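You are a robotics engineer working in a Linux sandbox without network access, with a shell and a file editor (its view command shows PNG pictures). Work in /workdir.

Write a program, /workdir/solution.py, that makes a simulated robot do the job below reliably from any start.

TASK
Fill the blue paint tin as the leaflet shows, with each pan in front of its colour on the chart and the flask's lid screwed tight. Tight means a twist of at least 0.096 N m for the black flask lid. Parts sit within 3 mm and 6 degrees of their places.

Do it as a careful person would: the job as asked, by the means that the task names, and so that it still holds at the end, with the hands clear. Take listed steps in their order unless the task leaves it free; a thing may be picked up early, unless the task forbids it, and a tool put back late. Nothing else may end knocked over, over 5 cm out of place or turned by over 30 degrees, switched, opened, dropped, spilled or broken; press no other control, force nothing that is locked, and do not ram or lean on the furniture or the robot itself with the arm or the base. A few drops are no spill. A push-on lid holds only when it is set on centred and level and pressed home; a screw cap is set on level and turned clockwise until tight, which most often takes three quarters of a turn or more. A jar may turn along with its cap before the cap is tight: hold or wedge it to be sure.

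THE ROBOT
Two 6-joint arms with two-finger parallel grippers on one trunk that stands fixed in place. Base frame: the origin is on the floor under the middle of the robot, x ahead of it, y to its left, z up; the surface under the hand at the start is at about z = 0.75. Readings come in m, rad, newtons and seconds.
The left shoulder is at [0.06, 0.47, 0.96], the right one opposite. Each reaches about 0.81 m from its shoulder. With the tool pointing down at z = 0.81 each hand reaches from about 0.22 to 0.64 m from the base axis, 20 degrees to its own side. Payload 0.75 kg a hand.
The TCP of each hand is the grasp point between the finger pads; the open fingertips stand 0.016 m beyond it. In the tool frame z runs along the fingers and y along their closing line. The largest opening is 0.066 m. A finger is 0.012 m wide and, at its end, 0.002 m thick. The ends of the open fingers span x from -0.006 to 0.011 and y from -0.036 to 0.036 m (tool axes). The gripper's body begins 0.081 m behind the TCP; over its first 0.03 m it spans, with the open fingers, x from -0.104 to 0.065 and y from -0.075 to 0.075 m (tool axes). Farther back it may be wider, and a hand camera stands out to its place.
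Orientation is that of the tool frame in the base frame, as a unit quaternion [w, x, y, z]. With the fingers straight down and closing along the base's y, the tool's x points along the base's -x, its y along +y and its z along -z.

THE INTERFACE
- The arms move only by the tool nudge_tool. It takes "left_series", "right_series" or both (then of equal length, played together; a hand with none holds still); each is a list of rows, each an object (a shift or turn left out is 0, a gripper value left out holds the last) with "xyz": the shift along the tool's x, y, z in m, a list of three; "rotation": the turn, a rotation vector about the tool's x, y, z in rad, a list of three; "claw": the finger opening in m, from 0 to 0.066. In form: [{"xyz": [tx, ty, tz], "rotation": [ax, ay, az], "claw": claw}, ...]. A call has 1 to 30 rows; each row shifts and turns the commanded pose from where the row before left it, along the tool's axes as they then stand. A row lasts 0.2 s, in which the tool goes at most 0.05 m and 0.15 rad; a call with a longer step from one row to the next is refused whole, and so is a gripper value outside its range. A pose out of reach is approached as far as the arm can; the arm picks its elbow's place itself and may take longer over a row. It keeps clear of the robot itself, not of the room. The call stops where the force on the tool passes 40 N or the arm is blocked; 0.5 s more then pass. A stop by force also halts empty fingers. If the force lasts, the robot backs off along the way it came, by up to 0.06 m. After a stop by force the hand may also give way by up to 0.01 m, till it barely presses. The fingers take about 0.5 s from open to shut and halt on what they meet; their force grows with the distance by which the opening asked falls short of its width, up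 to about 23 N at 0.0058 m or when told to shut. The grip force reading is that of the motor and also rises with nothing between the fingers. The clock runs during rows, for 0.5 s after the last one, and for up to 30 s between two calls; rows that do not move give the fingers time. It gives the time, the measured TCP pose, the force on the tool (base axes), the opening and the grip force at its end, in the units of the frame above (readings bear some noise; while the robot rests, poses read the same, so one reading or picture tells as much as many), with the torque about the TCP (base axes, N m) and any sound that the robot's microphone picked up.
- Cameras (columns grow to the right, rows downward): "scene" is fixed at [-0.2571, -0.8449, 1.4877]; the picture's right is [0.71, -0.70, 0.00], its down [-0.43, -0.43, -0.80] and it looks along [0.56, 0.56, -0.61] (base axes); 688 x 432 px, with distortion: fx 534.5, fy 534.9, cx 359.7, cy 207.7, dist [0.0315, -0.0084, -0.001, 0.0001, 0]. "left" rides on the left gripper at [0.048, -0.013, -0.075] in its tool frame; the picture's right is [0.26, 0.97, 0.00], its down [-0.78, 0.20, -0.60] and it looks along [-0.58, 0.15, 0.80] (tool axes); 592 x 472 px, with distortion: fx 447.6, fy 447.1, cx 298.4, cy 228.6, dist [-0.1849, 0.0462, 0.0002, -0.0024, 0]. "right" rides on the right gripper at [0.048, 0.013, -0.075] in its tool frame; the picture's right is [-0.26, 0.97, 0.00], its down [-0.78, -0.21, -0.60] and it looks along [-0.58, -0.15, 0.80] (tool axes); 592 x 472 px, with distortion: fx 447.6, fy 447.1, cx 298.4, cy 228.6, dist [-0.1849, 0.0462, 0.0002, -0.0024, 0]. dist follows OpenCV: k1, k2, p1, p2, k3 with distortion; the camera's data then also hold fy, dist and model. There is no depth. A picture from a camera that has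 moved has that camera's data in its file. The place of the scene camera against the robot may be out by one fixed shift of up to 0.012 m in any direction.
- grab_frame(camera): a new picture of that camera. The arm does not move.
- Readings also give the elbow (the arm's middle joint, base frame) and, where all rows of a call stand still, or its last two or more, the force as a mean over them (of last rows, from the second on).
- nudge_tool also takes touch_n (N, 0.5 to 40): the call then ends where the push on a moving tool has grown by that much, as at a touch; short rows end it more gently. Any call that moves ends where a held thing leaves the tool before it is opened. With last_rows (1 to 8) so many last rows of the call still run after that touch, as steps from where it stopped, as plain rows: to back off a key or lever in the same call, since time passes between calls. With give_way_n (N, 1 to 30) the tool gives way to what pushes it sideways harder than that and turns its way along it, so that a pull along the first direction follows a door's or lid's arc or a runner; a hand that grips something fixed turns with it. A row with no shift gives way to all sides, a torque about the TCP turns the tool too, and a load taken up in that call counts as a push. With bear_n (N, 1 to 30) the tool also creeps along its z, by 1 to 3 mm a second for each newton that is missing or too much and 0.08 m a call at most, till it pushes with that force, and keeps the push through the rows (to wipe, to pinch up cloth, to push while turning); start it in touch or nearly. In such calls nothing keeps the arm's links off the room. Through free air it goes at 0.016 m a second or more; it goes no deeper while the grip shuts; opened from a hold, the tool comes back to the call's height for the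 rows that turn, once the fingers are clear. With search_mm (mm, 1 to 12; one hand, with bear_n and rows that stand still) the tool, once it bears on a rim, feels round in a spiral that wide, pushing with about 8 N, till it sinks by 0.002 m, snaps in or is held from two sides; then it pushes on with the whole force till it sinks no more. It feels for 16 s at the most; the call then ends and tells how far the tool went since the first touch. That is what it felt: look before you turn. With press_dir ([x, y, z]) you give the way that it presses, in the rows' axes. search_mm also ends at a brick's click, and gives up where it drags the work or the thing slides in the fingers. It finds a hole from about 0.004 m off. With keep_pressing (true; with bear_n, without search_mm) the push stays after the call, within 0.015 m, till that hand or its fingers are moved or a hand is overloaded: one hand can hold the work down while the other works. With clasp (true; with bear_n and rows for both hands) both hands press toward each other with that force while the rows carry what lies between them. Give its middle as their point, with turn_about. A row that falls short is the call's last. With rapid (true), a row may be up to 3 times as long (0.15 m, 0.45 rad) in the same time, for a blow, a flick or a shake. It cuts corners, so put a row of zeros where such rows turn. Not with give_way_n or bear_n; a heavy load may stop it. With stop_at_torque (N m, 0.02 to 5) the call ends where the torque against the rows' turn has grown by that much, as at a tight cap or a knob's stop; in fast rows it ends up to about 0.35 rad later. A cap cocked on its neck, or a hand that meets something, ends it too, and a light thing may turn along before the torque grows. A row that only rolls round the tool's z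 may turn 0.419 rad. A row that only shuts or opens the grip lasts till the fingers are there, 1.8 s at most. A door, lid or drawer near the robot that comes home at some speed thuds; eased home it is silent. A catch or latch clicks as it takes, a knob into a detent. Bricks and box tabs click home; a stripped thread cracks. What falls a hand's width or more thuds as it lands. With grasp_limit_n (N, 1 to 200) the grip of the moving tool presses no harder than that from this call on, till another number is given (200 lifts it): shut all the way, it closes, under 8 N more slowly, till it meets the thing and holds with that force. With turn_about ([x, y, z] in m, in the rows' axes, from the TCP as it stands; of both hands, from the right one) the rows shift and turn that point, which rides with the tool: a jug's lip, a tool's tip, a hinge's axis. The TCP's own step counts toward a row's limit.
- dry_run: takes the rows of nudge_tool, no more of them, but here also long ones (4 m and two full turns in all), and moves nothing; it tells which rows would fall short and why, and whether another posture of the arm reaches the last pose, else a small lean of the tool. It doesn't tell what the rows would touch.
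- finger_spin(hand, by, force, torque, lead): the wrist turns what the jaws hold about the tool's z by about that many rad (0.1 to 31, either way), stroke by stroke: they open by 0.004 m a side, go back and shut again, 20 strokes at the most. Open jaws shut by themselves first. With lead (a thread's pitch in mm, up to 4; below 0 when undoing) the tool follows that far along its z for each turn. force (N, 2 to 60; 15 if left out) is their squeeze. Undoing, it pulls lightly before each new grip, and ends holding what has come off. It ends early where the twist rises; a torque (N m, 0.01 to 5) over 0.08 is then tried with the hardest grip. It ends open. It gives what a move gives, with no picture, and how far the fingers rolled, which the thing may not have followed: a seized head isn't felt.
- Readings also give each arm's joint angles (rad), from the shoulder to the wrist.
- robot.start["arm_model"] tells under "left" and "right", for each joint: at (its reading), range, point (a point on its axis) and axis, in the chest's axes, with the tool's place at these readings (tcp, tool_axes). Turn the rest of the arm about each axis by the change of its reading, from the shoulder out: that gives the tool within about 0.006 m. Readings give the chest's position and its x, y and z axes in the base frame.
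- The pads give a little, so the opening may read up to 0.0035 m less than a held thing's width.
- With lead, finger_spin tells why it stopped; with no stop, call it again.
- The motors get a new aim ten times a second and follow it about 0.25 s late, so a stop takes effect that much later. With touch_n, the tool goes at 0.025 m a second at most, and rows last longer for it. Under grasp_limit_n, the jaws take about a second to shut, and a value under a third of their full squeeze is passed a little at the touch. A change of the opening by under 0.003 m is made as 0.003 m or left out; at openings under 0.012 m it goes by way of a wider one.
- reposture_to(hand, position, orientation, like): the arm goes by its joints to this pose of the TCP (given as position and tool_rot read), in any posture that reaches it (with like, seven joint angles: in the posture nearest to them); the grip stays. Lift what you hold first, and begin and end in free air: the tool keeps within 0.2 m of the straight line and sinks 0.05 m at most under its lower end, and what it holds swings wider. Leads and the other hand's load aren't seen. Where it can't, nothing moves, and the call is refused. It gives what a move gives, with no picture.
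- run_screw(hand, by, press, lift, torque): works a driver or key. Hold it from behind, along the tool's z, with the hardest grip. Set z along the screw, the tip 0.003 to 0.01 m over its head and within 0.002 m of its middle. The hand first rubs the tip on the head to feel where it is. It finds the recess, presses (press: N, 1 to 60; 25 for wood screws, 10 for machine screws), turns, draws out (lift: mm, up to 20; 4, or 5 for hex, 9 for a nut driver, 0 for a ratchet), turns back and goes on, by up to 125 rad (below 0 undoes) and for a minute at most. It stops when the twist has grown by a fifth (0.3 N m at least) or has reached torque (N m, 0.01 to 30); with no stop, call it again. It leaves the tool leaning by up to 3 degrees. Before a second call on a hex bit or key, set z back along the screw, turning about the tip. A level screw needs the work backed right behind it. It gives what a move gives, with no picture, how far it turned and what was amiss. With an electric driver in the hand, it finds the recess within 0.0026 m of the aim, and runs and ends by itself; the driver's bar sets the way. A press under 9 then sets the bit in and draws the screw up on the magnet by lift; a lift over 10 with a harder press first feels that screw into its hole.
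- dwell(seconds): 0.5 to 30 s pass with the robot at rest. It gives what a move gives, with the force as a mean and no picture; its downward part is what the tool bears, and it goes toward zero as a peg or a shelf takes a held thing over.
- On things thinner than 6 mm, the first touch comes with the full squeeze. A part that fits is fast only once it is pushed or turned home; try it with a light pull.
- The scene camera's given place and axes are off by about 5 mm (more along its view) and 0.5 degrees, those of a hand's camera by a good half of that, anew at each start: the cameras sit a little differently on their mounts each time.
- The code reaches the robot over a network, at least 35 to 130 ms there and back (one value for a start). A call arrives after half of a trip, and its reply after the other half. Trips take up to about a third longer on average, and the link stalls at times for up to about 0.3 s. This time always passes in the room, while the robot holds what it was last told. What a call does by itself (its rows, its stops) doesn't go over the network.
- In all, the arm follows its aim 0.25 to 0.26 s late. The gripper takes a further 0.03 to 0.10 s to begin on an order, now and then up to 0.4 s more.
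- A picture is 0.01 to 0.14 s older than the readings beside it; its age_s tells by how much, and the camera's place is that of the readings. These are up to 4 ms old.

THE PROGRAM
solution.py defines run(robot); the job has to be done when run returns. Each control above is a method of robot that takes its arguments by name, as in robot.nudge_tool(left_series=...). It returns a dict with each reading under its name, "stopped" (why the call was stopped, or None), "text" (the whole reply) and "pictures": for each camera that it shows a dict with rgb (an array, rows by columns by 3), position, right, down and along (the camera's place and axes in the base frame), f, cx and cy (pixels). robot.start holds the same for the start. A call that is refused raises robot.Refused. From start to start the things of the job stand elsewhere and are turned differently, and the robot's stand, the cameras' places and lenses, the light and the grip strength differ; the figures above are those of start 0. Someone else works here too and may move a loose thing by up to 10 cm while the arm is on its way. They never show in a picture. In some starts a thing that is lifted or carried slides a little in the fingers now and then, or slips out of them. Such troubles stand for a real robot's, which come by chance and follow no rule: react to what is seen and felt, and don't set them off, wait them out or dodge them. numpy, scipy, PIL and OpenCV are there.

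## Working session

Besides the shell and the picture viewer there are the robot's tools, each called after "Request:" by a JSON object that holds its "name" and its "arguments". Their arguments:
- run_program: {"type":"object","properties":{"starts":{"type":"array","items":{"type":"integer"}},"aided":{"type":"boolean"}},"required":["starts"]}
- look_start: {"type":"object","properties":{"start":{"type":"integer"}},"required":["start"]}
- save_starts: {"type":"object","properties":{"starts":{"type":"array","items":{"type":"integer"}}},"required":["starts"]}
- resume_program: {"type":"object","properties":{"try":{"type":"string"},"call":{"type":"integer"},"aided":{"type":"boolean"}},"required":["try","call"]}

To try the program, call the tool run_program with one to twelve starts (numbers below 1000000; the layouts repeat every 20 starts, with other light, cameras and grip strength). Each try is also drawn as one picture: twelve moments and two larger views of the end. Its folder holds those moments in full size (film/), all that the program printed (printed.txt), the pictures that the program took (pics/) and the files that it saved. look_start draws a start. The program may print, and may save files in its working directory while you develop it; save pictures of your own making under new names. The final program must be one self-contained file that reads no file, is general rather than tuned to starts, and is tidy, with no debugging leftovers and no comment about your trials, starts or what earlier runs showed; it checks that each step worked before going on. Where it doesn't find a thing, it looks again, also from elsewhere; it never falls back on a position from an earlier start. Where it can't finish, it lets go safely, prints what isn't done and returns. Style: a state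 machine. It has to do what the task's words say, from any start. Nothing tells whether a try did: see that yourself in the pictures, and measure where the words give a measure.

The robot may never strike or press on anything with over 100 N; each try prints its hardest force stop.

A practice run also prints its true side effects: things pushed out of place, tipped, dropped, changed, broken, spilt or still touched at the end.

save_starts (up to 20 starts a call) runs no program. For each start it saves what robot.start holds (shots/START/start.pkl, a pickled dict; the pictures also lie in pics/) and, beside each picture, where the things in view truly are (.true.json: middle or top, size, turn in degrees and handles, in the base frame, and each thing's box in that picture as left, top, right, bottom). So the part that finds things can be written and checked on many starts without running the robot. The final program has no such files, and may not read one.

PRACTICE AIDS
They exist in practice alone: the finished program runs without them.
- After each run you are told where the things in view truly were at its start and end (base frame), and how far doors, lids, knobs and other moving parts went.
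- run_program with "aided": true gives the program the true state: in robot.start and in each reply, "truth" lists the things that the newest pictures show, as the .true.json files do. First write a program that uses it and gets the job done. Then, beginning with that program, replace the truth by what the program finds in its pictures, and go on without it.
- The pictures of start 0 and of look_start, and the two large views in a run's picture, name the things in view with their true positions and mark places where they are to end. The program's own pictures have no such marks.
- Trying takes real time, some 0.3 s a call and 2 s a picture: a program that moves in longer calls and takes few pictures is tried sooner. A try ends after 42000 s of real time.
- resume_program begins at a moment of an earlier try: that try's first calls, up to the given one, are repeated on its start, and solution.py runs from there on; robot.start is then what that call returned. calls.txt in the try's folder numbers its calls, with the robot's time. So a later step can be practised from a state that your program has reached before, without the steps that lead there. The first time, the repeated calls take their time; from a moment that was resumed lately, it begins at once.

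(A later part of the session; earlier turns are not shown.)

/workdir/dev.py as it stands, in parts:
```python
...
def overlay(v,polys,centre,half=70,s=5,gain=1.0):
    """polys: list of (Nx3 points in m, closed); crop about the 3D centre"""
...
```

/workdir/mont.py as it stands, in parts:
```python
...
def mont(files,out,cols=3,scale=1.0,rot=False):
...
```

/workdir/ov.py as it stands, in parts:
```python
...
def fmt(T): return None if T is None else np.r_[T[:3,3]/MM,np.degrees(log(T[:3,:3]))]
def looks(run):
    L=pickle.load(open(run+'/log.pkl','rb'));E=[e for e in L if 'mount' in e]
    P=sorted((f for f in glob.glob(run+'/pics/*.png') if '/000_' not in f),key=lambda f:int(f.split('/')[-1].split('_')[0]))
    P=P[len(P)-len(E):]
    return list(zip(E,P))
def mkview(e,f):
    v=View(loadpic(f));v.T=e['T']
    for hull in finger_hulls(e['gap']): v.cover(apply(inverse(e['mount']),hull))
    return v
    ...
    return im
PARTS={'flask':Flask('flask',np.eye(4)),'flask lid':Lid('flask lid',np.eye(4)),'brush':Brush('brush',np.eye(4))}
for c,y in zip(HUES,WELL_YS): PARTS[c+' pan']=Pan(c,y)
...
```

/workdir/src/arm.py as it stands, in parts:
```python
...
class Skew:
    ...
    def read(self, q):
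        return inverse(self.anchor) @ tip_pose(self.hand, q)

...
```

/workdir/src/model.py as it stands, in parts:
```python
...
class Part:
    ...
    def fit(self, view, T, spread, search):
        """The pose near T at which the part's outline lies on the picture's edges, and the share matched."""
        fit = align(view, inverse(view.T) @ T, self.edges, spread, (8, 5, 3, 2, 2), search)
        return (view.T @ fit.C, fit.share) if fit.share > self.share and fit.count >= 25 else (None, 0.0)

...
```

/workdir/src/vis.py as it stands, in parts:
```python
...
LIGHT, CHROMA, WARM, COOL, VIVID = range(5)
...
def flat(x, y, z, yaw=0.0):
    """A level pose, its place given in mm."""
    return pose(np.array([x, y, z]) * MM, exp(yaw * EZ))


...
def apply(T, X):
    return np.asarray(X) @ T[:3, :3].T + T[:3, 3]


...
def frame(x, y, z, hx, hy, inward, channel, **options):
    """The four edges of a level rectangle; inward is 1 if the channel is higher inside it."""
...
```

```bash
cd /workdir && sed -n 1,330p runs/016_start2/printed.txt | cut -c1-150
```

```text
PREPARE None
LOCATE_TIN None
   look 1 left True [-408.9  -60.1   -4.2  -39.4  -31.7   15. ] t 12.7
   look 2 left True [ 2.1  1.4  2.5 -3.9 -2.4  6.5] t 15.7
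     anchor [413.3  52.8 770.6   0.    0.   -0.9]
SURVEY None
   look 3 left True [ 2.5  0.6  1.8 -4.6 -1.9  4.4] t 18.3
     seen [('orange pan', [40, 165, 2]), ('purple pan', [-19, 225, -3]), ('teal pan', [42, 226, -4]), ('green pan', [-34, 147, 0]), ('brush', [114, 20
   look 4 right True [ -0.2  18.4   1.2  -2.2  -1.4 -21.9] t 29.0
     seen [('orange pan', [42, 167, -1])]
   look 5 right True [ 0.3  1.2  0.7 -3.7 -1.8 -2. ] t 31.9
     seen [('yellow pan', [-19, -225, 2]), ('red pan', [41, -165, -1]), ('blue pan', [-19, -165, -2]), ('brown pan', [42, -226, -4]), ('flask', [115, 
PLAN yellow pan right cost 12.8 tilt 0 [ -38. -137.    0.    0.    0.    0.]
PICK yellow pan
   look 6 right True [ 0.7  0.2 -0.7  2.   1.8 -2.1] t 37.0
     fit yellow pan 1.0 [ -19.  -225.1    1.     0.6    0.2    5.1]
     seen [('yellow pan', [-19, -225, 1]), ('blue pan', [-19, -165, 0]), ('brown pan', [41, -224, -1])]
     move 10 [ 0.7 -0.2 -0.8 -3.7  3.9  0.8] q3 1.70
   look 7 right True [ 0.1  0.   0.1  1.2 -0.1 -0.2] t 39.5
     fit yellow pan 1.0 [ -18.9 -225.     0.6    0.6    0.     5.1]
     move 10 [ 0.8 -0.1 -0.8 -1.7  3.3  0.8] q3 1.70
     gap 28.9 held [ 0.   0.4  0.9  0.3 -0.   0. ]
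CARRY yellow pan
   look 8 right True [ 0.1  0.  -0.1  0.1 -0.2 -0.6] t 45.4
     fit yellow pan 1.0 [ -41.8 -137.9   37.2   -0.2    0.2    0.2]
     fit yellow pan 1.0 [ -41.8 -137.8   37.     0.1    0.2    0.2]
SET_DOWN yellow pan
     move 10 [ 0.3  0.4  1.2 -1.4  1.6  5. ] q3 1.43
   look 9 right True [ 0.   0.4 -0.4  0.   0.7 -0.1] t 47.5
     fit yellow pan 1.0 [ -37.7 -136.2    5.8   -0.     0.1    0.3]
     fit yellow pan 1.0 [ -37.7 -136.1    5.6    0.3    0.1    0.3]
     move 3 [ 0.5  1.   1.   4.1 -0.5  3.6] q3 1.43
RELEASE yellow pan
   look 10 right True [-0.   0.  -0.1 -0.1  0.1  0.3] t 52.2
     fit yellow pan 1.0 [ -37.6 -135.7    0.4    1.     0.1    0.2]
PLAN yellow pan left cost 5.0 tilt 20 final
PICK yellow pan
   look 11 left True [-0.5  3.1 -0.7  2.6  3.2  6.3] t 65.6
     fit yellow pan 1.0 [ -37.9 -135.4    1.3   -0.2    0.1   -0.1]
     seen [('yellow pan', [-38, -135, 1]), ('red pan', [41, -165, 0]), ('blue pan', [-19, -165, 0])]
     move 10 [ 0.4  1.1 -2.4  7.6  3.3  5.2] q3 0.78
   look 12 left True [ 0.1  0.4  0.3 -3.7 -1.5  1.4] t 67.9
     fit yellow pan 1.0 [ -38.  -135.4    1.1   -0.3    0.1   -0.1]
     move 10 [ 0.3 -0.2  0.9 -0.4 -0.1 -6. ] q3 0.77
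     gap 28.9 held [-0.   0.1 -0.8  0.   0.   0. ]
CARRY yellow pan
   look 13 left True [ 0.1  2.2  1.5  4.3 -2.9 14.4] t 74.9
     fit yellow pan 1.0 [ 17.3 101.   40.8  -7.7  -4.9   0.4]
     fit yellow pan 1.0 [ 17.3 100.8  40.7  -7.8  -4.9   0.4]
INSERT yellow pan
     move 8 [-0.1 -0.5  0.2  3.5 -1.3  1.9] q3 1.80
   look 14 left True [ 0.2  0.2  0.2  0.3 -0.1  0.3] t 76.6
     fit yellow pan 1.0 [16.8 98.  27.3 -7.6 -4.8 -0.2]
     fit yellow pan 1.0 [16.8 97.9 27.3 -7.6 -4.8 -0.2]
     move 2 [ 1.2 -0.5  1.  -6.8 -3.3 -0.4] q3 1.80
     move 1.5 [ 2.2 -2.   5.7 -9.6 -3.6  4.5] q3 1.80
   look 15 left True [-0.1 -0.3  0.   0.3 -0.2 -1.3] t 82.4
     fit yellow pan 1.0 [15.7 98.8 22.9 -7.7 -4.1 -0.6]
     fit yellow pan 1.0 [15.7 98.7 22.9 -7.7 -4.1 -0.6]
     move 8 [-0.5 -0.6 -1.3 -2.3  9.8  3.8] q3 1.80
     move 8 [ 0.7  0.2 -0.2 -1.6 -2.9 -0.7] q3 1.80
   look 16 left True [ 0.  -0.   0.1  0.   0.2  0.2] t 85.1
     fit yellow pan 1.0 [17.3 98.4 26.9 -7.9 -4.9 -0.4]
     fit yellow pan 1.0 [17.3 98.4 26.9 -7.9 -4.9 -0.4]
     move 2 [ 0.8  0.1  1.1 -0.7 -2.   1.8] q3 1.80
     move 1.5 [ 1.2 -0.7  2.4 -3.9 -6.  -4.4] q3 1.80
   look 17 left True [ 0.1  0.   0.1  0.  -0.1  0.1] t 90.9
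     fit yellow pan 1.0 [ 14.8 100.6  19.7  -7.2  -4.2  -0.8]
     fit yellow pan 1.0 [ 14.8 100.6  19.7  -7.2  -4.2  -0.8]
RELEASE yellow pan
   look 18 left True [ 0.4  0.3  0.3  0.2 -1.  -1.1] t 93.8
     fit yellow pan 1.0 [ 14.7 100.7  18.   -0.3  -0.   -0.3]
PLAN orange pan left cost 0.0 tilt 0 final
PICK orange pan
   look 19 left False [0. 0. 0. 0. 0. 0.] t 100.8
     fit orange pan 1.0 [ 41.4 163.9   1.5  -0.5  -1.3 172.8]
     seen [('orange pan', [41, 164, 2]), ('teal pan', [42, 225, -1]), ('green pan', [-33, 146, 0])]
     move 10 [ 0.7  1.2  0.8 -2.6  1.5  6.5] q3 1.56
   look 20 left False [0. 0. 0. 0. 0. 0.] t 102.9
     fit orange pan 1.0 [ 41.2 164.    1.1  -1.   -1.2 172.8]
     move 10 [ 0.  -0.3 -0.  -1.7  3.  -4.1] q3 1.56
     gap 28.9 held [ 0.  -0.2  0.2 -0.1 -0.   0. ]
CARRY orange pan
   look 21 left True [-1.6  0.4 -1.3  2.1  4.5  2.1] t 114.3
     fit orange pan 0.98 [14.8 76.8 38.2 -7.9 -4.7 -0.2]
     fit orange pan 1.0 [14.9 76.  37.4 -9.2 -4.7 -0.2]
INSERT orange pan
     move 8 [-0.2 -0.3 -0.3 -1.5  0.1 -1.4] q3 1.52
   look 22 left True [ 0.2  0.1 -0.1  0.2 -0.5  0.2] t 116.0
     fit orange pan 0.98 [16.5 75.5 26.6 -7.8 -4.7 -0.4]
     fit orange pan 1.0 [16.6 74.6 25.8 -9.1 -4.7 -0.4]
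     move 2 [ 0.   0.1  2.3 -0.8 -0.4 -1.1] q3 1.52
     move 2 [ 0.2 -0.   3.8 -0.9 -1.2 -1.3] q3 1.52
     move 8 [-0.4 -0.2 -0.1  1.6  2.3  0.5] q3 1.51
   look 23 left True [-0.  -0.   0.1  0.  -0.2 -0.2] t 120.6
     fit orange pan 0.98 [16.3 75.5 27.  -7.7 -4.6 -0.3]
     fit orange pan 1.0 [16.3 74.6 26.2 -8.9 -4.6 -0.3]
     move 2 [ 0.2 -0.1  2.1 -1.4 -3.4  1.1] q3 1.52
     move 2 [ 0.8 -0.6  3.7 -3.9 -6.3 -0.8] q3 1.52
     move 8 [-0.3 -0.6 -0.7 -3.3  0.8  0.5] q3 1.52
   look 24 left True [-0.   0.1 -0.1  0.4 -0.  -0. ] t 125.4
     fit orange pan 0.98 [16.4 75.1 26.3 -7.9 -4.7 -0.3]
     fit orange pan 1.0 [16.4 74.3 25.5 -9.2 -4.7 -0.3]
     move 2 [ 0.7 -0.2  2.2 -3.8 -3.   0.5] q3 1.52
     move 2 [ 0.6 -0.1  3.7 -2.5 -2.4  2.2] q3 1.52
     move 8 [-0.2  0.2 -0.2  4.6  1.5 -1.6] q3 1.51
   look 25 left True [-0.  -0.   0.  -0.   0.   0.1] t 129.9
     fit orange pan 0.98 [16.4 75.9 26.8 -7.5 -4.6 -0.4]
     fit orange pan 1.0 [16.5 75.1 26.  -8.8 -4.6 -0.4]
     move 2 [ 0.3 -0.2  2.2  0.9 -3.5 -1.1] q3 1.52
     move 2 [ 0.5 -0.3  3.7  0.4 -4.7 -1.3] q3 1.52
     move 8 [ 0.7 -0.4  0.   2.2  3.6  0. ] q3 1.51
   look 26 left True [-0.1 -0.   0.  -0.  -0.1 -0.1] t 134.5
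     fit orange pan 0.98 [17.2 75.3 27.1 -7.6 -4.5 -0.3]
     fit orange pan 1.0 [17.3 74.4 26.3 -8.9 -4.5 -0.4]
     move 2 [-0.4 -0.3  2.   0.  -1.2  0.6] q3 1.52
     move 2 [-0.3 -0.6  3.5 -0.2 -2.2 -0.8] q3 1.52
Trouble: the orange pan does not go in
RECOVER orange pan
CARRY orange pan
   look 27 left True [ 0.   0.1 -0.1  0.2  0.2  0.4] t 139.8
     fit orange pan 0.98 [15.3 75.9 39.4 -7.8 -4.7 -0.2]
     fit orange pan 1.0 [15.3 75.1 38.6 -8.9 -4.7 -0.2]
INSERT orange pan
     move 8 [-1.3  0.6 -0.5  5.4  5.3  3.9] q3 1.51
     move 8 [-0.2 -0.3 -0.5 -0.6 -0.2 -1.9] q3 1.52
   look 28 left True [-0.   0.   0.   0.   0.1  0. ] t 142.8
     fit orange pan 0.98 [16.4 75.4 26.6 -7.8 -4.7 -0.4]
     fit orange pan 1.0 [16.4 74.6 25.7 -9.  -4.7 -0.5]
     move 2 [-0.1  0.   2.2 -1.4 -2.4  1.9] q3 1.52
     move 2 [ 0.1 -0.5  3.6 -1.4 -4.1  0.9] q3 1.52
     move 8 [ 0.4 -0.9  1.2 -2.  -2.1 -2.3] q3 1.51
     move 8 [ 0.5 -1.   0.  -1.8 -3.   0.5] q3 1.51
   look 29 left True [-0.   0.1 -0.1  0.1  0.1  0.1] t 148.6
     fit orange pan 0.98 [17.2 74.7 27.  -7.8 -4.9 -0.3]
     fit orange pan 1.0 [17.3 73.8 26.1 -9.2 -4.9 -0.4]
     move 2 [ 0.6 -1.   2.1  0.1 -2.2 -0.5] q3 1.51
     move 2 [ 0.6 -1.1  3.7 -0.  -2.4 -0.5] q3 1.51
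     move 8 [ 0.2 -0.5  0.5 -2.9 -0.  -1.9] q3 1.51
   look 30 left True [-0.1  0.   0.   0.   0.1  0.1] t 153.1
     fit orange pan 0.98 [16.8 75.2 27.5 -7.9 -4.7 -0.4]
     fit orange pan 1.0 [16.8 74.4 26.7 -9.1 -4.7 -0.5]
     move 2 [-0.4  0.4  2.3 -0.9  1.2 -1.7] q3 1.52
     move 2 [-0.3  0.1  3.4  0.4 -0.5 -1.2] q3 1.52
     move 8 [-0.4 -0.4 -0.  -3.2 -0.5  3.6] q3 1.52
   look 31 left True [-0.1  0.   0.   0.   0.   0.1] t 158.1
     fit orange pan 0.98 [16.2 75.3 27.  -7.9 -4.7 -0.1]
     fit orange pan 1.0 [16.2 74.5 26.2 -9.2 -4.7 -0.2]
     move 2 [ 0.2 -1.1  2.1 -3.5 -5.  -6. ] q3 1.52
     move 2 [ 0.8 -1.3  3.7 -4.8 -7.2 -1.7] q3 1.52
     move 8 [ 0.2 -0.8 -0.6 -5.1 -0.1  2. ] q3 1.51
   look 32 left True [-0.1  0.   0.   0.   0.1  0.2] t 162.7
     fit orange pan 0.98 [16.7 74.9 26.5 -8.  -4.7 -0.2]
     fit orange pan 1.0 [16.8 74.  25.6 -9.4 -4.7 -0.2]
     move 2 [ 0.5 -0.9  2.3 -5.1 -3.7  2.3] q3 1.52
     move 2 [ 0.6 -1.   3.8 -4.9 -4.5 -3.9] q3 1.52
Trouble: the orange pan does not go in
RECOVER orange pan
CARRY orange pan
   look 33 left True [-0.2  0.1 -0.   0.2  0.5  0.3] t 168.0
     fit orange pan 0.98 [16.8 75.5 38.8 -7.8 -4.8 -0.5]
     fit orange pan 1.0 [16.8 74.7 38.  -9.1 -4.8 -0.6]
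INSERT orange pan
     move 8 [ 0.   0.2 -0.8  2.1  2.3  3.9] q3 1.51
   look 34 left True [-0.1  0.1 -0.1  0.1  0.1  0.1] t 169.7
     fit orange pan 0.98 [16.6 76.  26.2 -7.6 -4.6 -0.1]
     fit orange pan 1.0 [16.6 75.2 25.4 -8.9 -4.6 -0.1]
     move 2 [ 0.8 -0.7  2.1 -1.5 -3.3  1.5] q3 1.51
     move 2 [ 1.  -0.7  3.6 -1.6 -3.8 -1.8] q3 1.51
     move 8 [ 1.1 -1.   0.9 -5.7 -3.8 -1.7] q3 1.51
     move 8 [-0.2  0.3 -0.3  0.4  2.8 -0.4] q3 1.51
   look 35 left True [-0.1  0.  -0.  -0.  -0.   0.1] t 175.5
     fit orange pan 0.98 [16.3 76.  26.7 -7.7 -4.5 -0.3]
     fit orange pan 1.0 [16.4 75.2 25.9 -8.9 -4.5 -0.4]
     move 2 [ 0.3 -0.8  2.2 -4.6 -2.9  0.2] q3 1.51
     move 2 [ 0.8 -0.9  3.4 -2.6 -1.8 -1.3] q3 1.51
     move 8 [ 0.8 -0.1  0.6 -2.1 -4.1 -0.9] q3 1.51
   look 36 left True [-0.   0.   0.  -0.   0.1  0.1] t 180.1
     fit orange pan 1.0 [17.4 75.6 27.5 -7.9 -4.9 -0.4]
     fit orange pan 1.0 [17.5 74.9 26.9 -8.9 -4.9 -0.4]
     move 2 [ 0.3  0.8  2.1 -1.1 -4.1 -0.5] q3 1.52
     move 2 [ 0.4 -0.4  3.7 -6.6 -4.2  2.4] q3 1.52
     move 8 [-0.5 -1.4  0.1 -0.5 -2.2  1.6] q3 1.51
     move 8 [-1.2 -1.1  0.1  2.   0.6  1.1] q3 1.51
     move 8 [-0.5 -0.6 -0.3 -3.1  0.6 -0.9] q3 1.51
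   look 37 left True [-0.   0.  -0.   0.   0.   0.1] t 187.1
     fit orange pan 1.0 [16.1 75.1 26.7 -7.9 -4.7 -0.4]
     fit orange pan 1.0 [16.1 74.5 26.  -8.9 -4.7 -0.4]
     move 2 [ 0.5 -0.8  1.9 -3.7 -2.5 -1. ] q3 1.51
     move 2 [ 0.9 -1.1  3.5 -5.3 -4.2 -1.8] q3 1.51
     move 8 [ 1.  -0.1  0.   0.9 -0.6 -0.9] q3 1.51
   look 38 left True [-0.1  0.  -0.   0.1  0.1  0.1] t 191.7
     fit orange pan 1.0 [17.5 75.6 27.1 -7.7 -4.7 -0.4]
     fit orange pan 1.0 [17.6 75.  26.4 -8.7 -4.7 -0.4]
     move 2 [ 0.  -0.2  1.9  0.7  3.   1.2] q3 1.51
     move 2 [ 0.2 -0.5  3.4 -0.8  2.  -0.7] q3 1.51
Trouble: the orange pan does not go in
RECOVER orange pan
CARRY orange pan
   look 39 left True [-2.4  1.9 -1.1  4.4  9.4  2.1] t 197.6
     fit orange pan 1.0 [  3.9 138.9  37.2   0.3   0.7  -0. ]
     fit orange pan 1.0 [  3.9 138.3  36.5  -0.8   0.7  -0. ]
SET_DOWN orange pan
     move 10 [-0.3 -0.3  0.5 -2.8  3.9 -1.7] q3 1.59
   look 40 left True [-0.1  0.1 -0.1  0.2  0.4  0.4] t 199.7
     fit orange pan 0.98 [  6.5 136.8   5.5  -0.2   0.2  -0.1]
     fit orange pan 1.0 [  6.5 136.2   4.7  -1.3   0.3  -0.1]
     move 3 [-0.2 -0.5  2.6 -4.4  3.2  0.4] q3 1.59
RELEASE orange pan
   look 41 left True [-0.1  0.   0.  -0.2 -0.1  0.1] t 204.1
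     fit orange pan 1.0 [  6.6 136.1   1.6  -1.    0.4  -0.1]
PLAN orange pan left cost 4.4 tilt 5 final
PICK orange pan
   look 42 left False [0. 0. 0. 0. 0. 0.] t 212.2
     fit orange pan 1.0 [  7.4 133.5   1.7  -0.3  -1.2 179.8]
     seen [('orange pan', [7, 134, 2]), ('purple pan', [-20, 225, -1]), ('teal pan', [41, 227, -2]), ('green pan', [-34, 146, 1])]
     move 10 [ 0.2  0.3  0.1 -1.4  2.5  1.8] q3 1.55
   look 43 left False [0. 0. 0. 0. 0. 0.] t 214.8
     fit orange pan 1.0 [  7.5 133.3   1.1  -0.7  -1.2 179.7]
     move 10 [-0.3  0.1  0.2 -2.6  3.   3.7] q3 1.55
     gap 28.9 held [-0.   0.7 -0.2  0.   0.   0. ]
CARRY orange pan
   look 44 left True [-1.5  0.6 -0.9  1.1  4.9  2.1] t 226.4
     fit orange pan 1.0 [14.9 75.9 38.7 -7.7 -4.3 -0.6]
     fit orange pan 1.0 [14.9 74.9 37.9 -8.9 -4.3 -0.6]
INSERT orange pan
     move 8 [ 0.2 -0.5  0.7 -1.3  2.1 -3. ] q3 1.57
   look 45 left True [-0.  -0.   0.  -0.2 -0.6 -0.2] t 228.1
     fit orange pan 0.98 [16.8 75.2 27.8 -7.9 -4.6 -0.5]
     fit orange pan 1.0 [16.9 74.2 27.  -9.  -4.6 -0.5]
     move 2 [ 0.4 -0.5  2.  -1.5  1.2 -2.4] q3 1.57
     move 2 [ 0.5 -0.6  3.5 -1.7  0.8 -2. ] q3 1.57
     move 8 [ 0.3 -0.3  0.1 -2.1 -1.1 -3.3] q3 1.57
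   look 46 left True [-0.1  0.1  0.1 -0.  -0.2  0. ] t 232.7
     fit orange pan 0.98 [16.9 75.4 27.2 -7.9 -4.8 -0.5]
     fit orange pan 1.0 [17.  74.4 26.3 -9.  -4.8 -0.6]
     move 2 [ 0.6 -0.2  1.8 -1.6 -2.7 -2.9] q3 1.57
     move 2 [ 0.8 -0.3  3.4 -1.9 -2.7  4.3] q3 1.57
     move 8 [ 1.8 -0.7  0.6 -5.7 -8.   3. ] q3 1.57
     move 8 [ 0.5 -0.3  0.2  1.7 -0.1 -0.5] q3 1.57
   look 47 left True [-0.1  0.   0.1 -0.1 -0.2  0. ] t 238.6
     fit orange pan 0.98 [17.1 75.4 27.3 -7.7 -4.7 -0.4]
     fit orange pan 1.0 [17.2 74.5 26.4 -8.8 -4.7 -0.4]
     move 2 [ 0.8 -0.3  2.3 -1.2 -7.4 -1. ] q3 1.58
     move 2 [ 1.  -0.7  3.4 -4.  -2.3 -0.6] q3 1.57
     move 8 [ 0.2 -0.1  0.2 -1.3 -1.1 -0.2] q3 1.57
   look 48 left True [-0.  -0.   0.  -0.2 -0.1  0.3] t 243.2
     fit orange pan 0.98 [16.8 75.6 27.3 -7.8 -4.8 -0.3]
     fit orange pan 1.0 [16.9 74.6 26.4 -9.  -4.8 -0.4]
     move 2 [-0.2  0.3  2.1 -0.5 -4.4  0.6] q3 1.58
     move 2 [ 0.8 -0.5  3.5 -2.  -5.5 -0. ] q3 1.57
     move 8 [ 1.4 -0.2 -0.1  2.1 -3.6  4.6] q3 1.57
   look 49 left True [-0.   0.1  0.  -0.1 -0.1  0.1] t 247.8
     fit orange pan 0.98 [18.  75.6 26.9 -7.6 -4.9 -0.1]
     fit orange pan 1.0 [18.1 74.6 26.  -8.8 -4.9 -0.1]
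     move 2 [ 0.8 -0.5  2.2  1.2 -1.9  1.6] q3 1.57
     move 2 [ 1.  -0.3  3.7 -0.4 -2.8  2.3] q3 1.57
Trouble: the orange pan does not go in
RECOVER orange pan
CARRY orange pan
   look 50 left True [-0.1  0.1 -0.   0.   0.2  0.2] t 253.1
     fit orange pan 0.98 [16.9 75.8 40.2 -7.8 -4.8 -0.2]
     fit orange pan 1.0 [16.9 74.8 39.3 -8.9 -4.8 -0.2]
INSERT orange pan
     move 8 [ 0.6 -0.3  0.1  1.8 -0.   4. ] q3 1.57
   look 51 left True [-0.   0.1 -0.  -0.  -0.   0.1] t 254.8
     fit orange pan 0.98 [17.2 75.5 27.  -7.6 -4.7 -0.1]
     fit orange pan 1.0 [17.3 74.5 26.2 -8.8 -4.7 -0.1]
     move 2 [ 0.8 -0.5  2.2  0.  -2.   2.2] q3 1.57
     move 2 [ 0.8 -0.7  3.6 -0.6 -2.9  0.2] q3 1.57
     move 8 [ 0.8  0.1  0.8 -1.  -4.6 -1.2] q3 1.57
   look 52 left True [-0.1  0.   0.  -0.  -0.1  0.2] t 259.4
     fit orange pan 1.0 [17.4 75.8 27.8 -7.8 -5.  -0.4]
     fit orange pan 1.0 [17.5 74.9 27.  -8.9 -5.  -0.4]
     move 2 [ 1.8 -0.2  2.2 -1.8 -8.7 -1.4] q3 1.57
     move 2 [ 1.7 -0.3  3.7 -4.7 -6.4  0.5] q3 1.57
     move 8 [ 0.7  0.7 -0.7 -0.1 -3.1  0.2] q3 1.57
   look 53 left True [-0.   0.1  0.   0.  -0.   0.1] t 264.2
     fit orange pan 0.98 [17.3 76.4 26.3 -7.8 -4.9 -0.3]
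     fit orange pan 1.0 [17.4 75.4 25.5 -8.9 -4.9 -0.4]
     move 2 [ 1.2  0.4  2.3  0.7 -4.4 -0.1] q3 1.57
     move 2 [ 1.  -0.5  3.7 -3.2 -5.8 -3.1] q3 1.57
     move 8 [ 1.1 -0.4  1.8 -1.8 -8.8 -6.9] q3 1.57
     move 8 [-0.3 -0.5  0.1 -3.6  1.2  0.9] q3 1.57
   look 54 left True [-0.1  0.1  0.   0.  -0.1  0.1] t 270.2
     fit orange pan 1.0 [16.3 75.2 27.1 -8.  -4.6 -0.2]
     fit orange pan 1.0 [16.4 74.3 26.3 -9.  -4.6 -0.3]
     move 2 [ 0.  -0.5  2.1 -3.2 -0.5  1.5] q3 1.57
     move 2 [ 0.2 -0.7  3.7 -3.3 -2.  -1.5] q3 1.57
     move 8 [-0.5  0.  -0.4  0.3  0.2 -4.5] q3 1.57
   look 55 left True [-0.   0.1 -0.   0.1  0.1  0.1] t 274.8
     fit orange pan 1.0 [16.2 75.8 26.6 -7.7 -4.7 -0.6]
     fit orange pan 1.0 [16.2 74.9 25.8 -8.8 -4.7 -0.6]
     move 2 [-0.3  0.7  1.9  2.2  1.2  1.3] q3 1.57
     move 2 [-0.2  0.6  3.4  2.   0.8  1.4] q3 1.57
Trouble: the orange pan does not go in
RECOVER orange pan
CARRY orange pan
   look 56 left True [-0.2  0.2 -0.   0.2  0.3  0.2] t 280.3
     fit orange pan 1.0 [17.4 74.9 38.3 -7.8 -4.7 -0.4]
     fit orange pan 1.0 [17.5 74.1 37.6 -8.7 -4.7 -0.5]
INSERT orange pan
     move 8 [ 0.9 -0.2  0.5  2.  -2.1 -0.8] q3 1.56
   look 57 left True [-0.   0.1 -0.  -0.  -0.   0.2] t 282.0
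     fit orange pan 1.0 [17.5 75.5 27.5 -7.7 -4.8 -0.4]
     fit orange pan 1.0 [17.6 74.7 26.8 -8.7 -4.8 -0.4]
     move 2 [ 0.7 -0.4  2.   1.4 -1.7 -1.7] q3 1.57
     move 2 [ 0.8 -0.6  3.5  0.4 -2.9 -5.1] q3 1.57
     move 8 [-0.8  0.8 -2.3  2.6  7.7 -1.3] q3 1.57
     move 8 [ 0.3 -0.1  0.1 -0.9 -0.1  0.5] q3 1.57
   look 58 left True [-0.1  0.1  0.   0.   0.1  0.2] t 287.9
     fit orange pan 1.0 [16.9 75.7 27.  -7.8 -4.7 -0.3]
     fit orange pan 1.0 [17.  74.9 26.4 -8.7 -4.7 -0.3]
     move 2 [-1.4  2.  -1.1  6.2  6.4 -0.5] q3 1.57
     move 1.5 [ 1.6 -0.7  3.5 -5.5 -3.8  3. ] q3 1.57
   look 59 left True [-0.2  0.4  0.  -0.1 -0.1  1.6] t 293.2
     fit orange pan 1.0 [14.9 78.4 20.8 -7.5 -4.1 -0.1]
     fit orange pan 1.0 [15.  77.7 20.1 -8.4 -4.1 -0.2]
RELEASE orange pan
   look 60 left True [-0.2  0.1  0.1  0.1  0.1 -0.1] t 296.2
     fit orange pan 1.0 [15.1 77.9 18.4 -0.5  0.2 -0.1]
PLAN red pan right cost 5.6 tilt 25 final
PICK red pan
   look 61 right True [-0.6  2.   0.4  2.2  2.6  4.7] t 309.9
     fit red pan 1.0 [  40.7 -163.2    0.3   -0.    -0.1    3.3]
     seen [('red pan', [41, -163, 0]), ('blue pan', [-19, -163, 0])]
     move 10 [-0.   0.4  0.   3.   0.5 -2. ] q3 1.56
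   look 62 right True [-0.1  0.2  0.   0.3  2.9  0.7] t 312.5
     fit red pan 1.0 [  40.6 -163.    -0.1    0.     0.2    3.4]
     move 10 [ 0.3 -0.3 -0.2  2.6 -4.4 -1. ] q3 1.57
```

```bash
cd /workdir && cat dev.py mont.py; sed -i "s/'flask lid':Lid('flask lid',np.eye(4))/'flask lid':Lid()/" ov.py; ls runs/016_start2; tail -5 runs/016_start2/calls.txt; grep -n -E "RELEASE|Trouble" -A2 runs/016_start4/printed.txt | grep fit | cut -c1-120;  grep -n -E "RELEASE|Trouble" -A2 runs/016_start1/printed.txt | grep fit | cut -c1-120; grep -n -E "RELEASE|Trouble" -A2 runs/016_start2/printed.txt | grep fit | cut -c1-120
```

```text
import json,pickle,numpy as np,cv2,glob
from scipy.spatial.transform import Rotation as Rot
np.set_printoptions(precision=4,suppress=True,linewidth=200)
def loadpic(f):
    d=json.load(open(f.replace('.png','.json')))
    d={k:(np.array(v) if isinstance(v,list) else v) for k,v in d.items()}
    d['rgb']=cv2.imread(f)[:,:,::-1].copy()
    return d
def campose(d):
    R=np.stack([d['right'],d['down'],d['along']],1); u,s,v=np.linalg.svd(R)
    return u@v,np.array(d['position'],float)
def proj(d,R,p,X):
    Y=(np.asarray(X,float)-p)@R
    x=Y[...,0]/Y[...,2];y=Y[...,1]/Y[...,2];k1,k2,p1,p2,k3=d['dist']
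    r2=x*x+y*y;g=1+k1*r2+k2*r2*r2
    return np.stack([d['f']*(x*g+2*p1*x*y+p2*(r2+2*x*x))+d['cx'],d['fy']*(y*g+p1*(r2+2*y*y)+2*p2*x*y)+d['cy']],-1)
def zoom(f,box,s,out,grid=20):
    im=cv2.imread(f) if isinstance(f,str) else f
    x0,y0,x1,y1=box
    z=cv2.resize(im[y0:y1,x0:x1],None,fx=s,fy=s,interpolation=cv2.INTER_CUBIC)
    if out: cv2.imwrite(out,z)
    return z
import sys; sys.path.insert(0,'/workdir/src')
def plot(panels,out,cols=3,W=420,H=280):
    ims=[]
    cl=[(200,0,0),(0,0,220),(0,150,0),(150,0,150),(0,150,200),(0,0,0)]
    for title,series in panels:
        im=np.full((H,W,3),255,np.uint8)
        X=np.concatenate([np.asarray(s[0],float) for s in series]);Y=np.concatenate([np.asarray(s[1],float) for s in series])
        x0,x1,y0,y1=X.min(),X.max()+1e-9,Y.min(),Y.max()+1e-9
        f=lambda x,y:(int(50+(x-x0)/(x1-x0)*(W-60)),int(H-20-(y-y0)/(y1-y0)*(H-45)))
        for t in np.linspace(0,1,5):
            y=y0+t*(y1-y0);cv2.line(im,f(x0,y),f(x1,y),(225,225,225));cv2.putText(im,f'{y:.3g}',(0,f(x0,y)[1]+4),0,0.38,(0,0,0))
            x=x0+t*(x1-x0);cv2.line(im,f(x,y0),f(x,y1),(225,225,225));cv2.putText(im,f'{x:.3g}',(f(x,y0)[0]-14,H-5),0,0.38,(0,0,0))
        for k,s in enumerate(series):
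            P=[f(x,y) for x,y in zip(s[0],s[1])]
            if len(s)<3:
                for a,b in zip(P,P[1:]):cv2.line(im,a,b,cl[k%6],1,cv2.LINE_AA)
            for a in P:cv2.circle(im,a,2,cl[k%6],-1)
        cv2.putText(im,title,(60,14),0,0.5,(0,0,0));ims.append(im)
    while len(ims)%cols: ims.append(np.full((H,W,3),255,np.uint8))
    cv2.imwrite(out,np.vstack([np.hstack(ims[i:i+cols]) for i in range(0,len(ims),cols)]))
def loadsrc(g,*names):
    for n in names: exec(compile(open(f'/workdir/src/{n}.py').read(),f'/workdir/src/{n}.py','exec'),g)
def overlay(v,polys,centre,half=70,s=5,gain=1.0):
    """polys: list of (Nx3 points in m, closed); crop about the 3D centre"""
    c=v.project(np.array(centre)[None])[0];x0,y0=int(c[0]-half),int(c[1]-half)
    im=np.clip((v.rgb*gain)**0.8*255,0,255).astype(np.uint8)[...,::-1]
    im=cv2.copyMakeBorder(im,400,400,400,400,0)[y0+400:y0+400+2*half,x0+400:x0+400+2*half]
    im=cv2.resize(im,None,fx=s,fy=s,interpolation=cv2.INTER_CUBIC)
    cl=[(0,255,255),(0,255,0),(255,0,255),(0,0,255),(255,255,0),(255,128,0)]
    for k,P in enumerate(polys):
        uv=(v.project(P)-[x0,y0]+0.5)*s-0.5
        for p in uv: cv2.circle(im,(int(round(p[0])),int(round(p[1]))),1,cl[k%6],-1)
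    return im
def parfit(g,views,fn,p0,sig,reaches=(10,6,4,3,2,2),verbose=True):
    """fn(p,view,eye_world)->(T,edges): fits p"""
    p=np.array(p0,float);p0=p.copy();sig=np.array(sig,float)
    for reach in reaches:
        A=[];b=[];W=[];stat=[]
        for i,v in enumerate(views):
            T,e=fn(p,i,v.T[:3,3]);C=g['inverse'](v.T)@T
            keep=v.clear(v.pixel(g['apply'](C,e[:,:3])))
            if keep.sum()<3: continue
            uv,n=g['outline'](v,C,e[keep]);off,st=g['seek'](v,uv,n,e[keep,9],reach)
            J=[]
            for k in range(len(p)):
                q=p.copy();q[k]+=1e-4*max(sig[k],1e-3);T2,e2=fn(q,i,v.T[:3,3])
                if len(e2)!=len(e): J.append(0*off);continue
                J.append(np.sum((v.project(g['apply'](T2,e2[keep,:3]))-uv)*n,1)/(q[k]-p[k]))
            tr=np.clip((st-0.012)/0.06,0,1);sc=max(0.6,0.3*reach)
            A.append(np.array(J).T);b.append(off);W.append(tr/(1+(off/sc)**2)**2);stat.append((keep.sum(),round(np.mean((abs(off)<1.2)&(tr>0.1)),2),round(np.median(abs(off)),2)))
        A=np.vstack(A);b=np.concatenate(b);W=np.concatenate(W)
        H=A.T@(A*W[:,None])+np.diag(1/sig**2)
        p+=np.linalg.solve(H,A.T@(W*b)-(p-p0)/sig**2)
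    if verbose: print('p',p,'\nsd',np.sqrt(np.diag(np.linalg.inv(H))),'\n',[tuple(float(x) for x in s) for s in stat])
    return p
import sys,cv2,numpy as np,glob
def mont(files,out,cols=3,scale=1.0,rot=False):
    ims=[]
    for f in files:
        im=cv2.imread(f) if isinstance(f,str) else f
        if rot: im=im[::-1,::-1].copy()
        im=cv2.resize(im,None,fx=scale,fy=scale,interpolation=cv2.INTER_CUBIC if scale>1 else cv2.INTER_AREA)
        if isinstance(f,str): cv2.putText(im,f.split('/')[-1],(4,14),0,0.5,(0,255,255),1)
        ims.append(im)
    H=max(i.shape[0] for i in ims);W=max(i.shape[1] for i in ims)
    ims=[cv2.copyMakeBorder(i,0,H-i.shape[0],0,W-i.shape[1],0) for i in ims]
    while len(ims)%cols: ims.append(np.zeros_like(ims[0]))
    cv2.imwrite(out,np.vstack([np.hstack(ims[i:i+cols]) for i in range(0,len(ims),cols)]))
if __name__=='__main__':
    mont(sys.argv[4:],sys.argv[1],int(sys.argv[2]),float(sys.argv[3]))
calls.txt
film
film.png
log.pkl
pics
printed.txt
solution.py
state.pkl
440 703.8 s nudge_tool
441 706.2 s nudge_tool
442 709.3 s nudge_tool
443 709.4 s grab_frame
444 714.3 s nudge_tool
44-     fit yellow pan 1.0 [ -36.9 -136.2    1.1    0.8   -0.1    0.2]
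81-     fit yellow pan 1.0 [ 14.6 101.1  18.2  -0.2   0.1  -0.7]
108-     fit orange pan 1.0 [14.8 77.8 18.7 -0.8  0.1  0.1]
132-     fit red pan 1.0 [ -38.5 -136.7    0.6    0.3    0.     0.2]
163-     fit red pan 1.0 [14.8 55.2 18.  -0.   0.   0.1]
192-     fit purple pan 1.0 [15.  32.9 17.8 -0.1  0.1 -0. ]
215-     fit blue pan 1.0 [ -38.9 -138.     0.1   -0.3    0.1   -0.2]
244-     fit blue pan 1.0 [14.6 10.5 17.7  0.3 -0.  -0. ]
271-     fit teal pan 1.0 [ 14.9 -12.4  17.7   0.   -0.2   0.1]
300-     fit green pan 1.0 [ 15.  -34.9  18.1  -0.2   0.1   0. ]
328-     fit brown pan 1.0 [ 14.7 -58.8  17.5  -0.5  -0.1  -0. ]
355-     fit brush 1.0 [-24.9  29.7  24.    0.2  -0.   -0. ]
384-     fit flask 0.84 [  0.  -91.5   3.9   1.2  -0.3   0.4]
459-     fit flask lid 0.85 [ -0.1 -92.8  30.5  -0.2  -0.2 -79.1]
101-     fit yellow pan 1.0 [14.8 99.1 18.5  0.5 -0.2 -0.1]
179-     fit orange pan 1.0 [14.2 78.3 19.1 -0.9  0.3 -0.2]
227-     fit red pan 1.0 [14.9 54.5 18.2  0.   0.   0. ]
256-     fit purple pan 1.0 [14.8 32.9 18.4 -0.2  0.2  0.5]
283-     fit blue pan 1.0 [15.1  9.3 17.8 -0.4 -0.3 -0.2]
310-     fit teal pan 1.0 [ 14.9 -12.6  18.1  -0.1  -0.   -0.3]
356-     fit green pan 1.0 [ 14.7 -35.1  18.5  -0.4   0.1   0.6]
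384-     fit brown pan 1.0 [ 14.9 -58.9  17.6  -0.3  -0.   -0. ]
411-     fit brush 1.0 [-25.2  29.8  25.5   0.3   0.   -0.1]
440-     fit flask 0.74 [  0.1 -92.6   4.3  -0.3  -0.3   0.3]
485-     fit flask lid 0.95 [   0.   -92.1   31.     0.1   -0.1 -174.4]
35-     fit yellow pan 1.0 [ -37.6 -135.7    0.4    1.     0.1    0.2]
72-     fit yellow pan 1.0 [ 14.7 100.7  18.   -0.3  -0.   -0.3]
211-     fit orange pan 1.0 [  6.6 136.1   1.6  -1.    0.4  -0.1]
321-     fit orange pan 1.0 [15.1 77.9 18.4 -0.5  0.2 -0.1]
349-     fit red pan 1.0 [14.8 54.2 17.5 -0.4 -0.2 -0.1]
376-     fit purple pan 1.0 [14.9 32.3 17.8  0.1  0.  -0.2]
403-     fit blue pan 1.0 [14.9  9.4 17.3 -0.7 -0.1 -0.5]
431-     fit teal pan 1.0 [ 15.2 -13.   17.5   0.1   0.1   0. ]
459-     fit green pan 1.0 [ 14.9 -35.2  18.1  -0.1   0.1   0. ]
486-     fit brown pan 1.0 [ 15.2 -58.3  16.9  -0.5  -0.1  -0.6]
515-     fit brush 1.0 [-24.5  30.2  24.4   0.3  -0.   -0. ]
544-     fit flask 0.75 [  0.1 -92.6   3.9  -0.   -0.5  -0.1]
587-     fit flask lid 0.95 [   0.   -92.1   31.     0.2   -0.3 -179.2]
```

View /workdir/runs/016_start2/film.png

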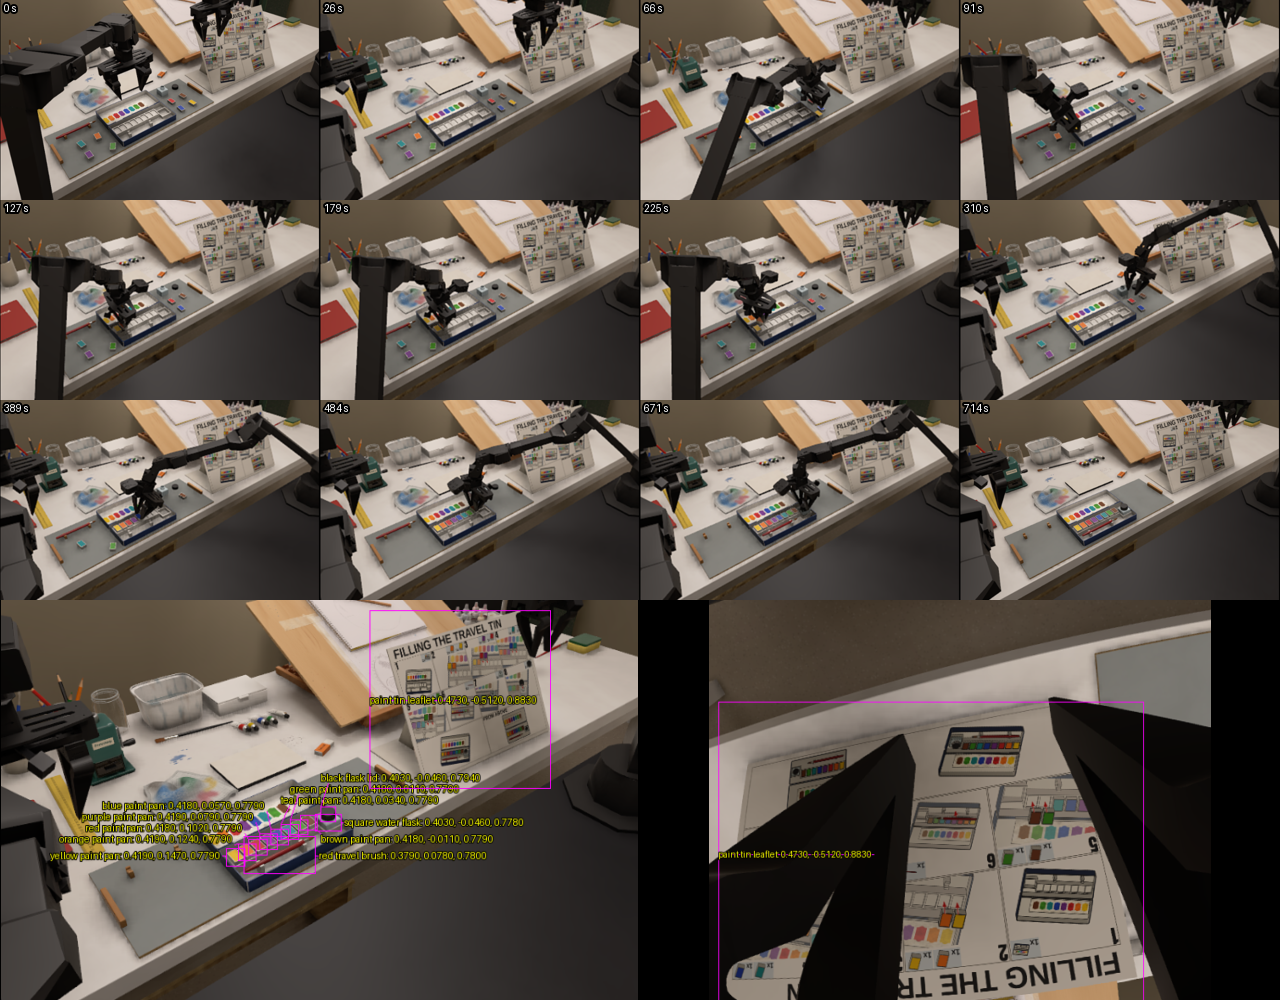

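```bash
cd /workdir && cat > t5.py <<'E'
from ov import *
import re
rows={}
for s in (2,4,1):
    run=f'runs/016_start{s}';LK=looks(run);txt=open(run+'/printed.txt').read()
    for m in re.finditer(r'RELEASE (\w+) pan\n   look (\d+) \w+ True.*\n     fit \w+ pan \S+ \[(.*)\]',txt):
        c,k=m[1],int(m[2]);p=np.array(m[3].split(),float)
        e,f=LK[k-1];v=mkview(e,f);part=PARTS[c+' pan']
        v.channels=np.concatenate([v.channels,[-v.rgb.min(2)],[(v.rgb**2.2).max(2)-(v.rgb**2.2).min(2)]])
        z0=17 if p[2]>10 else 0
        T0=flat(p[0],p[1],z0,np.radians(p[5]))
        out=[]
        for ch in (VIVID,CHROMA,5,6):
            part.PAINT=frame(0,0,12.4,13.7,8.2,1,ch,spacing=1.2)
            T,sh=part.fit(v,T0,[0.003,0.003,0.003,0.1,0.1,0.1],16)
            out.append((fmt(T)[2]-z0,fmt(T)[3],sh) if T is not None else (9,9,0))
        rows.setdefault(c,[]).append((s,z0,np.array(out)))
for c in rows:
    for s,z0,o in rows[c]: print(c.ljust(7),s,z0,'z',o[:,0],'tilt',o[:,1],'share',np.round(o[:,2]*100))
E
python3 t5.py
```

```text
yellow  2 0 z [ 0.4 -0.2  1.   1.7] tilt [ 1.   0.4  1.3 -1.8] share [100. 100. 100. 100.]
yellow  2 17 z [1.  0.5 1.4 0.5] tilt [-0.3  0.2 -0.5  0.8] share [100. 100. 100. 100.]
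yellow  4 0 z [1.1 0.5 1.6 2.2] tilt [ 0.9  0.2  1.2 -2.1] share [100. 100. 100. 100.]
yellow  4 17 z [1.1 0.7 1.6 0.5] tilt [-0.2  0.3 -0.3  0.7] share [100. 100. 100.  99.]
yellow  1 17 z [ 1.4  0.8  1.9 -0.7] tilt [ 0.5 -0.2  0.7  1.2] share [100. 100. 100.  99.]
orange  2 0 z [1.5 1.2 2.  1. ] tilt [-1.1 -0.7 -1.3  0.2] share [100. 100. 100.  90.]
orange  2 17 z [1.3 0.9 1.9 0.6] tilt [-0.6 -0.2 -0.9  0.5] share [100. 100. 100.  99.]
orange  4 17 z [1.6 1.1 2.3 0.7] tilt [-0.8 -0.3 -1.1  0.3] share [100. 100. 100. 100.]
orange  1 17 z [2.  1.6 2.5 0.9] tilt [-0.9 -0.3 -1.2  0.4] share [100. 100. 100. 100.]
red     2 17 z [0.4 0.3 1.  1.8] tilt [-0.4 -0.7 -0.2 -1.8] share [100. 100. 100. 100.]
red     4 0 z [0.6 0.5 1.3 2.5] tilt [ 0.3  0.1  0.7 -2.6] share [100. 100. 100. 100.]
red     4 17 z [1.  0.8 1.7 0.6] tilt [-0.   0.2 -0.5  0.8] share [100. 100. 100. 100.]
red     1 17 z [1.2 0.9 1.9 3.2] tilt [ 0.  -0.3  0.7 -2.8] share [100. 100. 100. 100.]
purple  2 17 z [0.7 0.3 2.2 0.4] tilt [ 0.   0.3 -0.9  0.7] share [100. 100. 100. 100.]
purple  4 17 z [0.7 0.3 2.1 0.3] tilt [-0.1  0.2 -1.1  0.4] share [100. 100. 100. 100.]
purple  1 17 z [1.3 1.  2.4 0.9] tilt [-0.2  0.3 -1.1  0.5] share [100. 100. 100. 100.]
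blue    2 17 z [ 0.2 -0.1  1.2  0.1] tilt [-0.7 -1.  -0.  -0.6] share [100. 100. 100.  99.]
blue    4 0 z [ 0.1 -0.3  1.2  0. ] tilt [-0.3 -0.5  0.9  0.1] share [100. 100. 100. 100.]
blue    4 17 z [0.7 0.3 1.6 0.7] tilt [ 0.2  0.7 -0.4  0.7] share [100. 100. 100. 100.]
blue    1 17 z [0.8 0.3 1.8 0.8] tilt [-0.3 -0.6  0.6 -0.2] share [100. 100. 100. 100.]
teal    2 17 z [ 0.4 -0.3  2.   0.2] tilt [ 0.1  0.4 -0.9  0.6] share [100. 100. 100. 100.]
teal    4 17 z [0.7 0.1 2.2 0.8] tilt [ 0.   0.3 -0.9  0.8] share [100. 100. 100. 100.]
teal    1 17 z [1.1 0.4 2.3 0.8] tilt [-0.2  0.3 -1.   0.4] share [100. 100. 100. 100.]
green   2 17 z [1.  0.9 2.2 0.7] tilt [-0.2 -0.1 -1.   0.5] share [100. 100. 100. 100.]
green   4 17 z [1.1 1.  2.2 0.8] tilt [-0.2  0.  -1.   0.5] share [100. 100. 100. 100.]
green   1 17 z [1.4 1.3 2.4 1. ] tilt [-0.4 -0.  -1.2  0.4] share [100. 100. 100. 100.]
brown   2 17 z [-0.1  0.1  1.4  3.6] tilt [-0.5 -0.2  0.7  2.3] share [100. 100. 100.  99.]
brown   4 17 z [0.5 0.8 1.6 2.3] tilt [-0.5 -0.3  0.4 -2.4] share [100. 100. 100. 100.]
brown   1 17 z [0.6 0.6 1.7 2.9] tilt [-0.3 -0.2  0.8 -3.1] share [100. 100. 100.  97.]
```

```bash
cd /workdir && cat > t6.py <<'E'
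from ov import *
import re
ims=[];P=[]
for s in (2,1):
    run=f'runs/016_start{s}';LK=looks(run);txt=open(run+'/printed.txt').read()
    for m in re.finditer(r'RELEASE (\w+) pan\n   look (\d+) \w+ True.*\n     fit \w+ pan \S+ \[(.*)\]',txt):
        c,k=m[1],int(m[2]);p=np.array(m[3].split(),float)
        if p[2]<10 or c not in('orange','teal','green'): continue
        e,f=LK[k-1];v=mkview(e,f);part=PARTS[c+' pan']
        T,sh=part.fit(v,flat(p[0],p[1],17,np.radians(p[5])),[0.003,0.003,0.00001,0.0001,0.0001,0.1],16)
        ims.append(overlay(v,[apply(T,part.PAINT[:,:3]),apply(T,frame(0,0,13,15,9.5,1,0,spacing=1.2)[:,:3])],apply(T,[0,0,0.012]),half=75,s=4))
mont(ims,'v/c.png',3)
E
python3 t6.py
```

```text
Traceback (most recent call last):
  File "/workdir/t6.py", line 11, in <module>
    ims.append(overlay(v,[apply(T,part.PAINT[:,:3]),apply(T,frame(0,0,13,15,9.5,1,0,spacing=1.2)[:,:3])],apply(T,[0,0,0.012]),half=75,s=4))
                          ~~~~~^^^^^^^^^^^^^^^^^^^^
  File "/workdir/src/vis.py", line 21, in apply
    return np.asarray(X) @ T[:3, :3].T + T[:3, 3]
                           ~^^^^^^^^
TypeError: 'NoneType' object is not subscriptable
```

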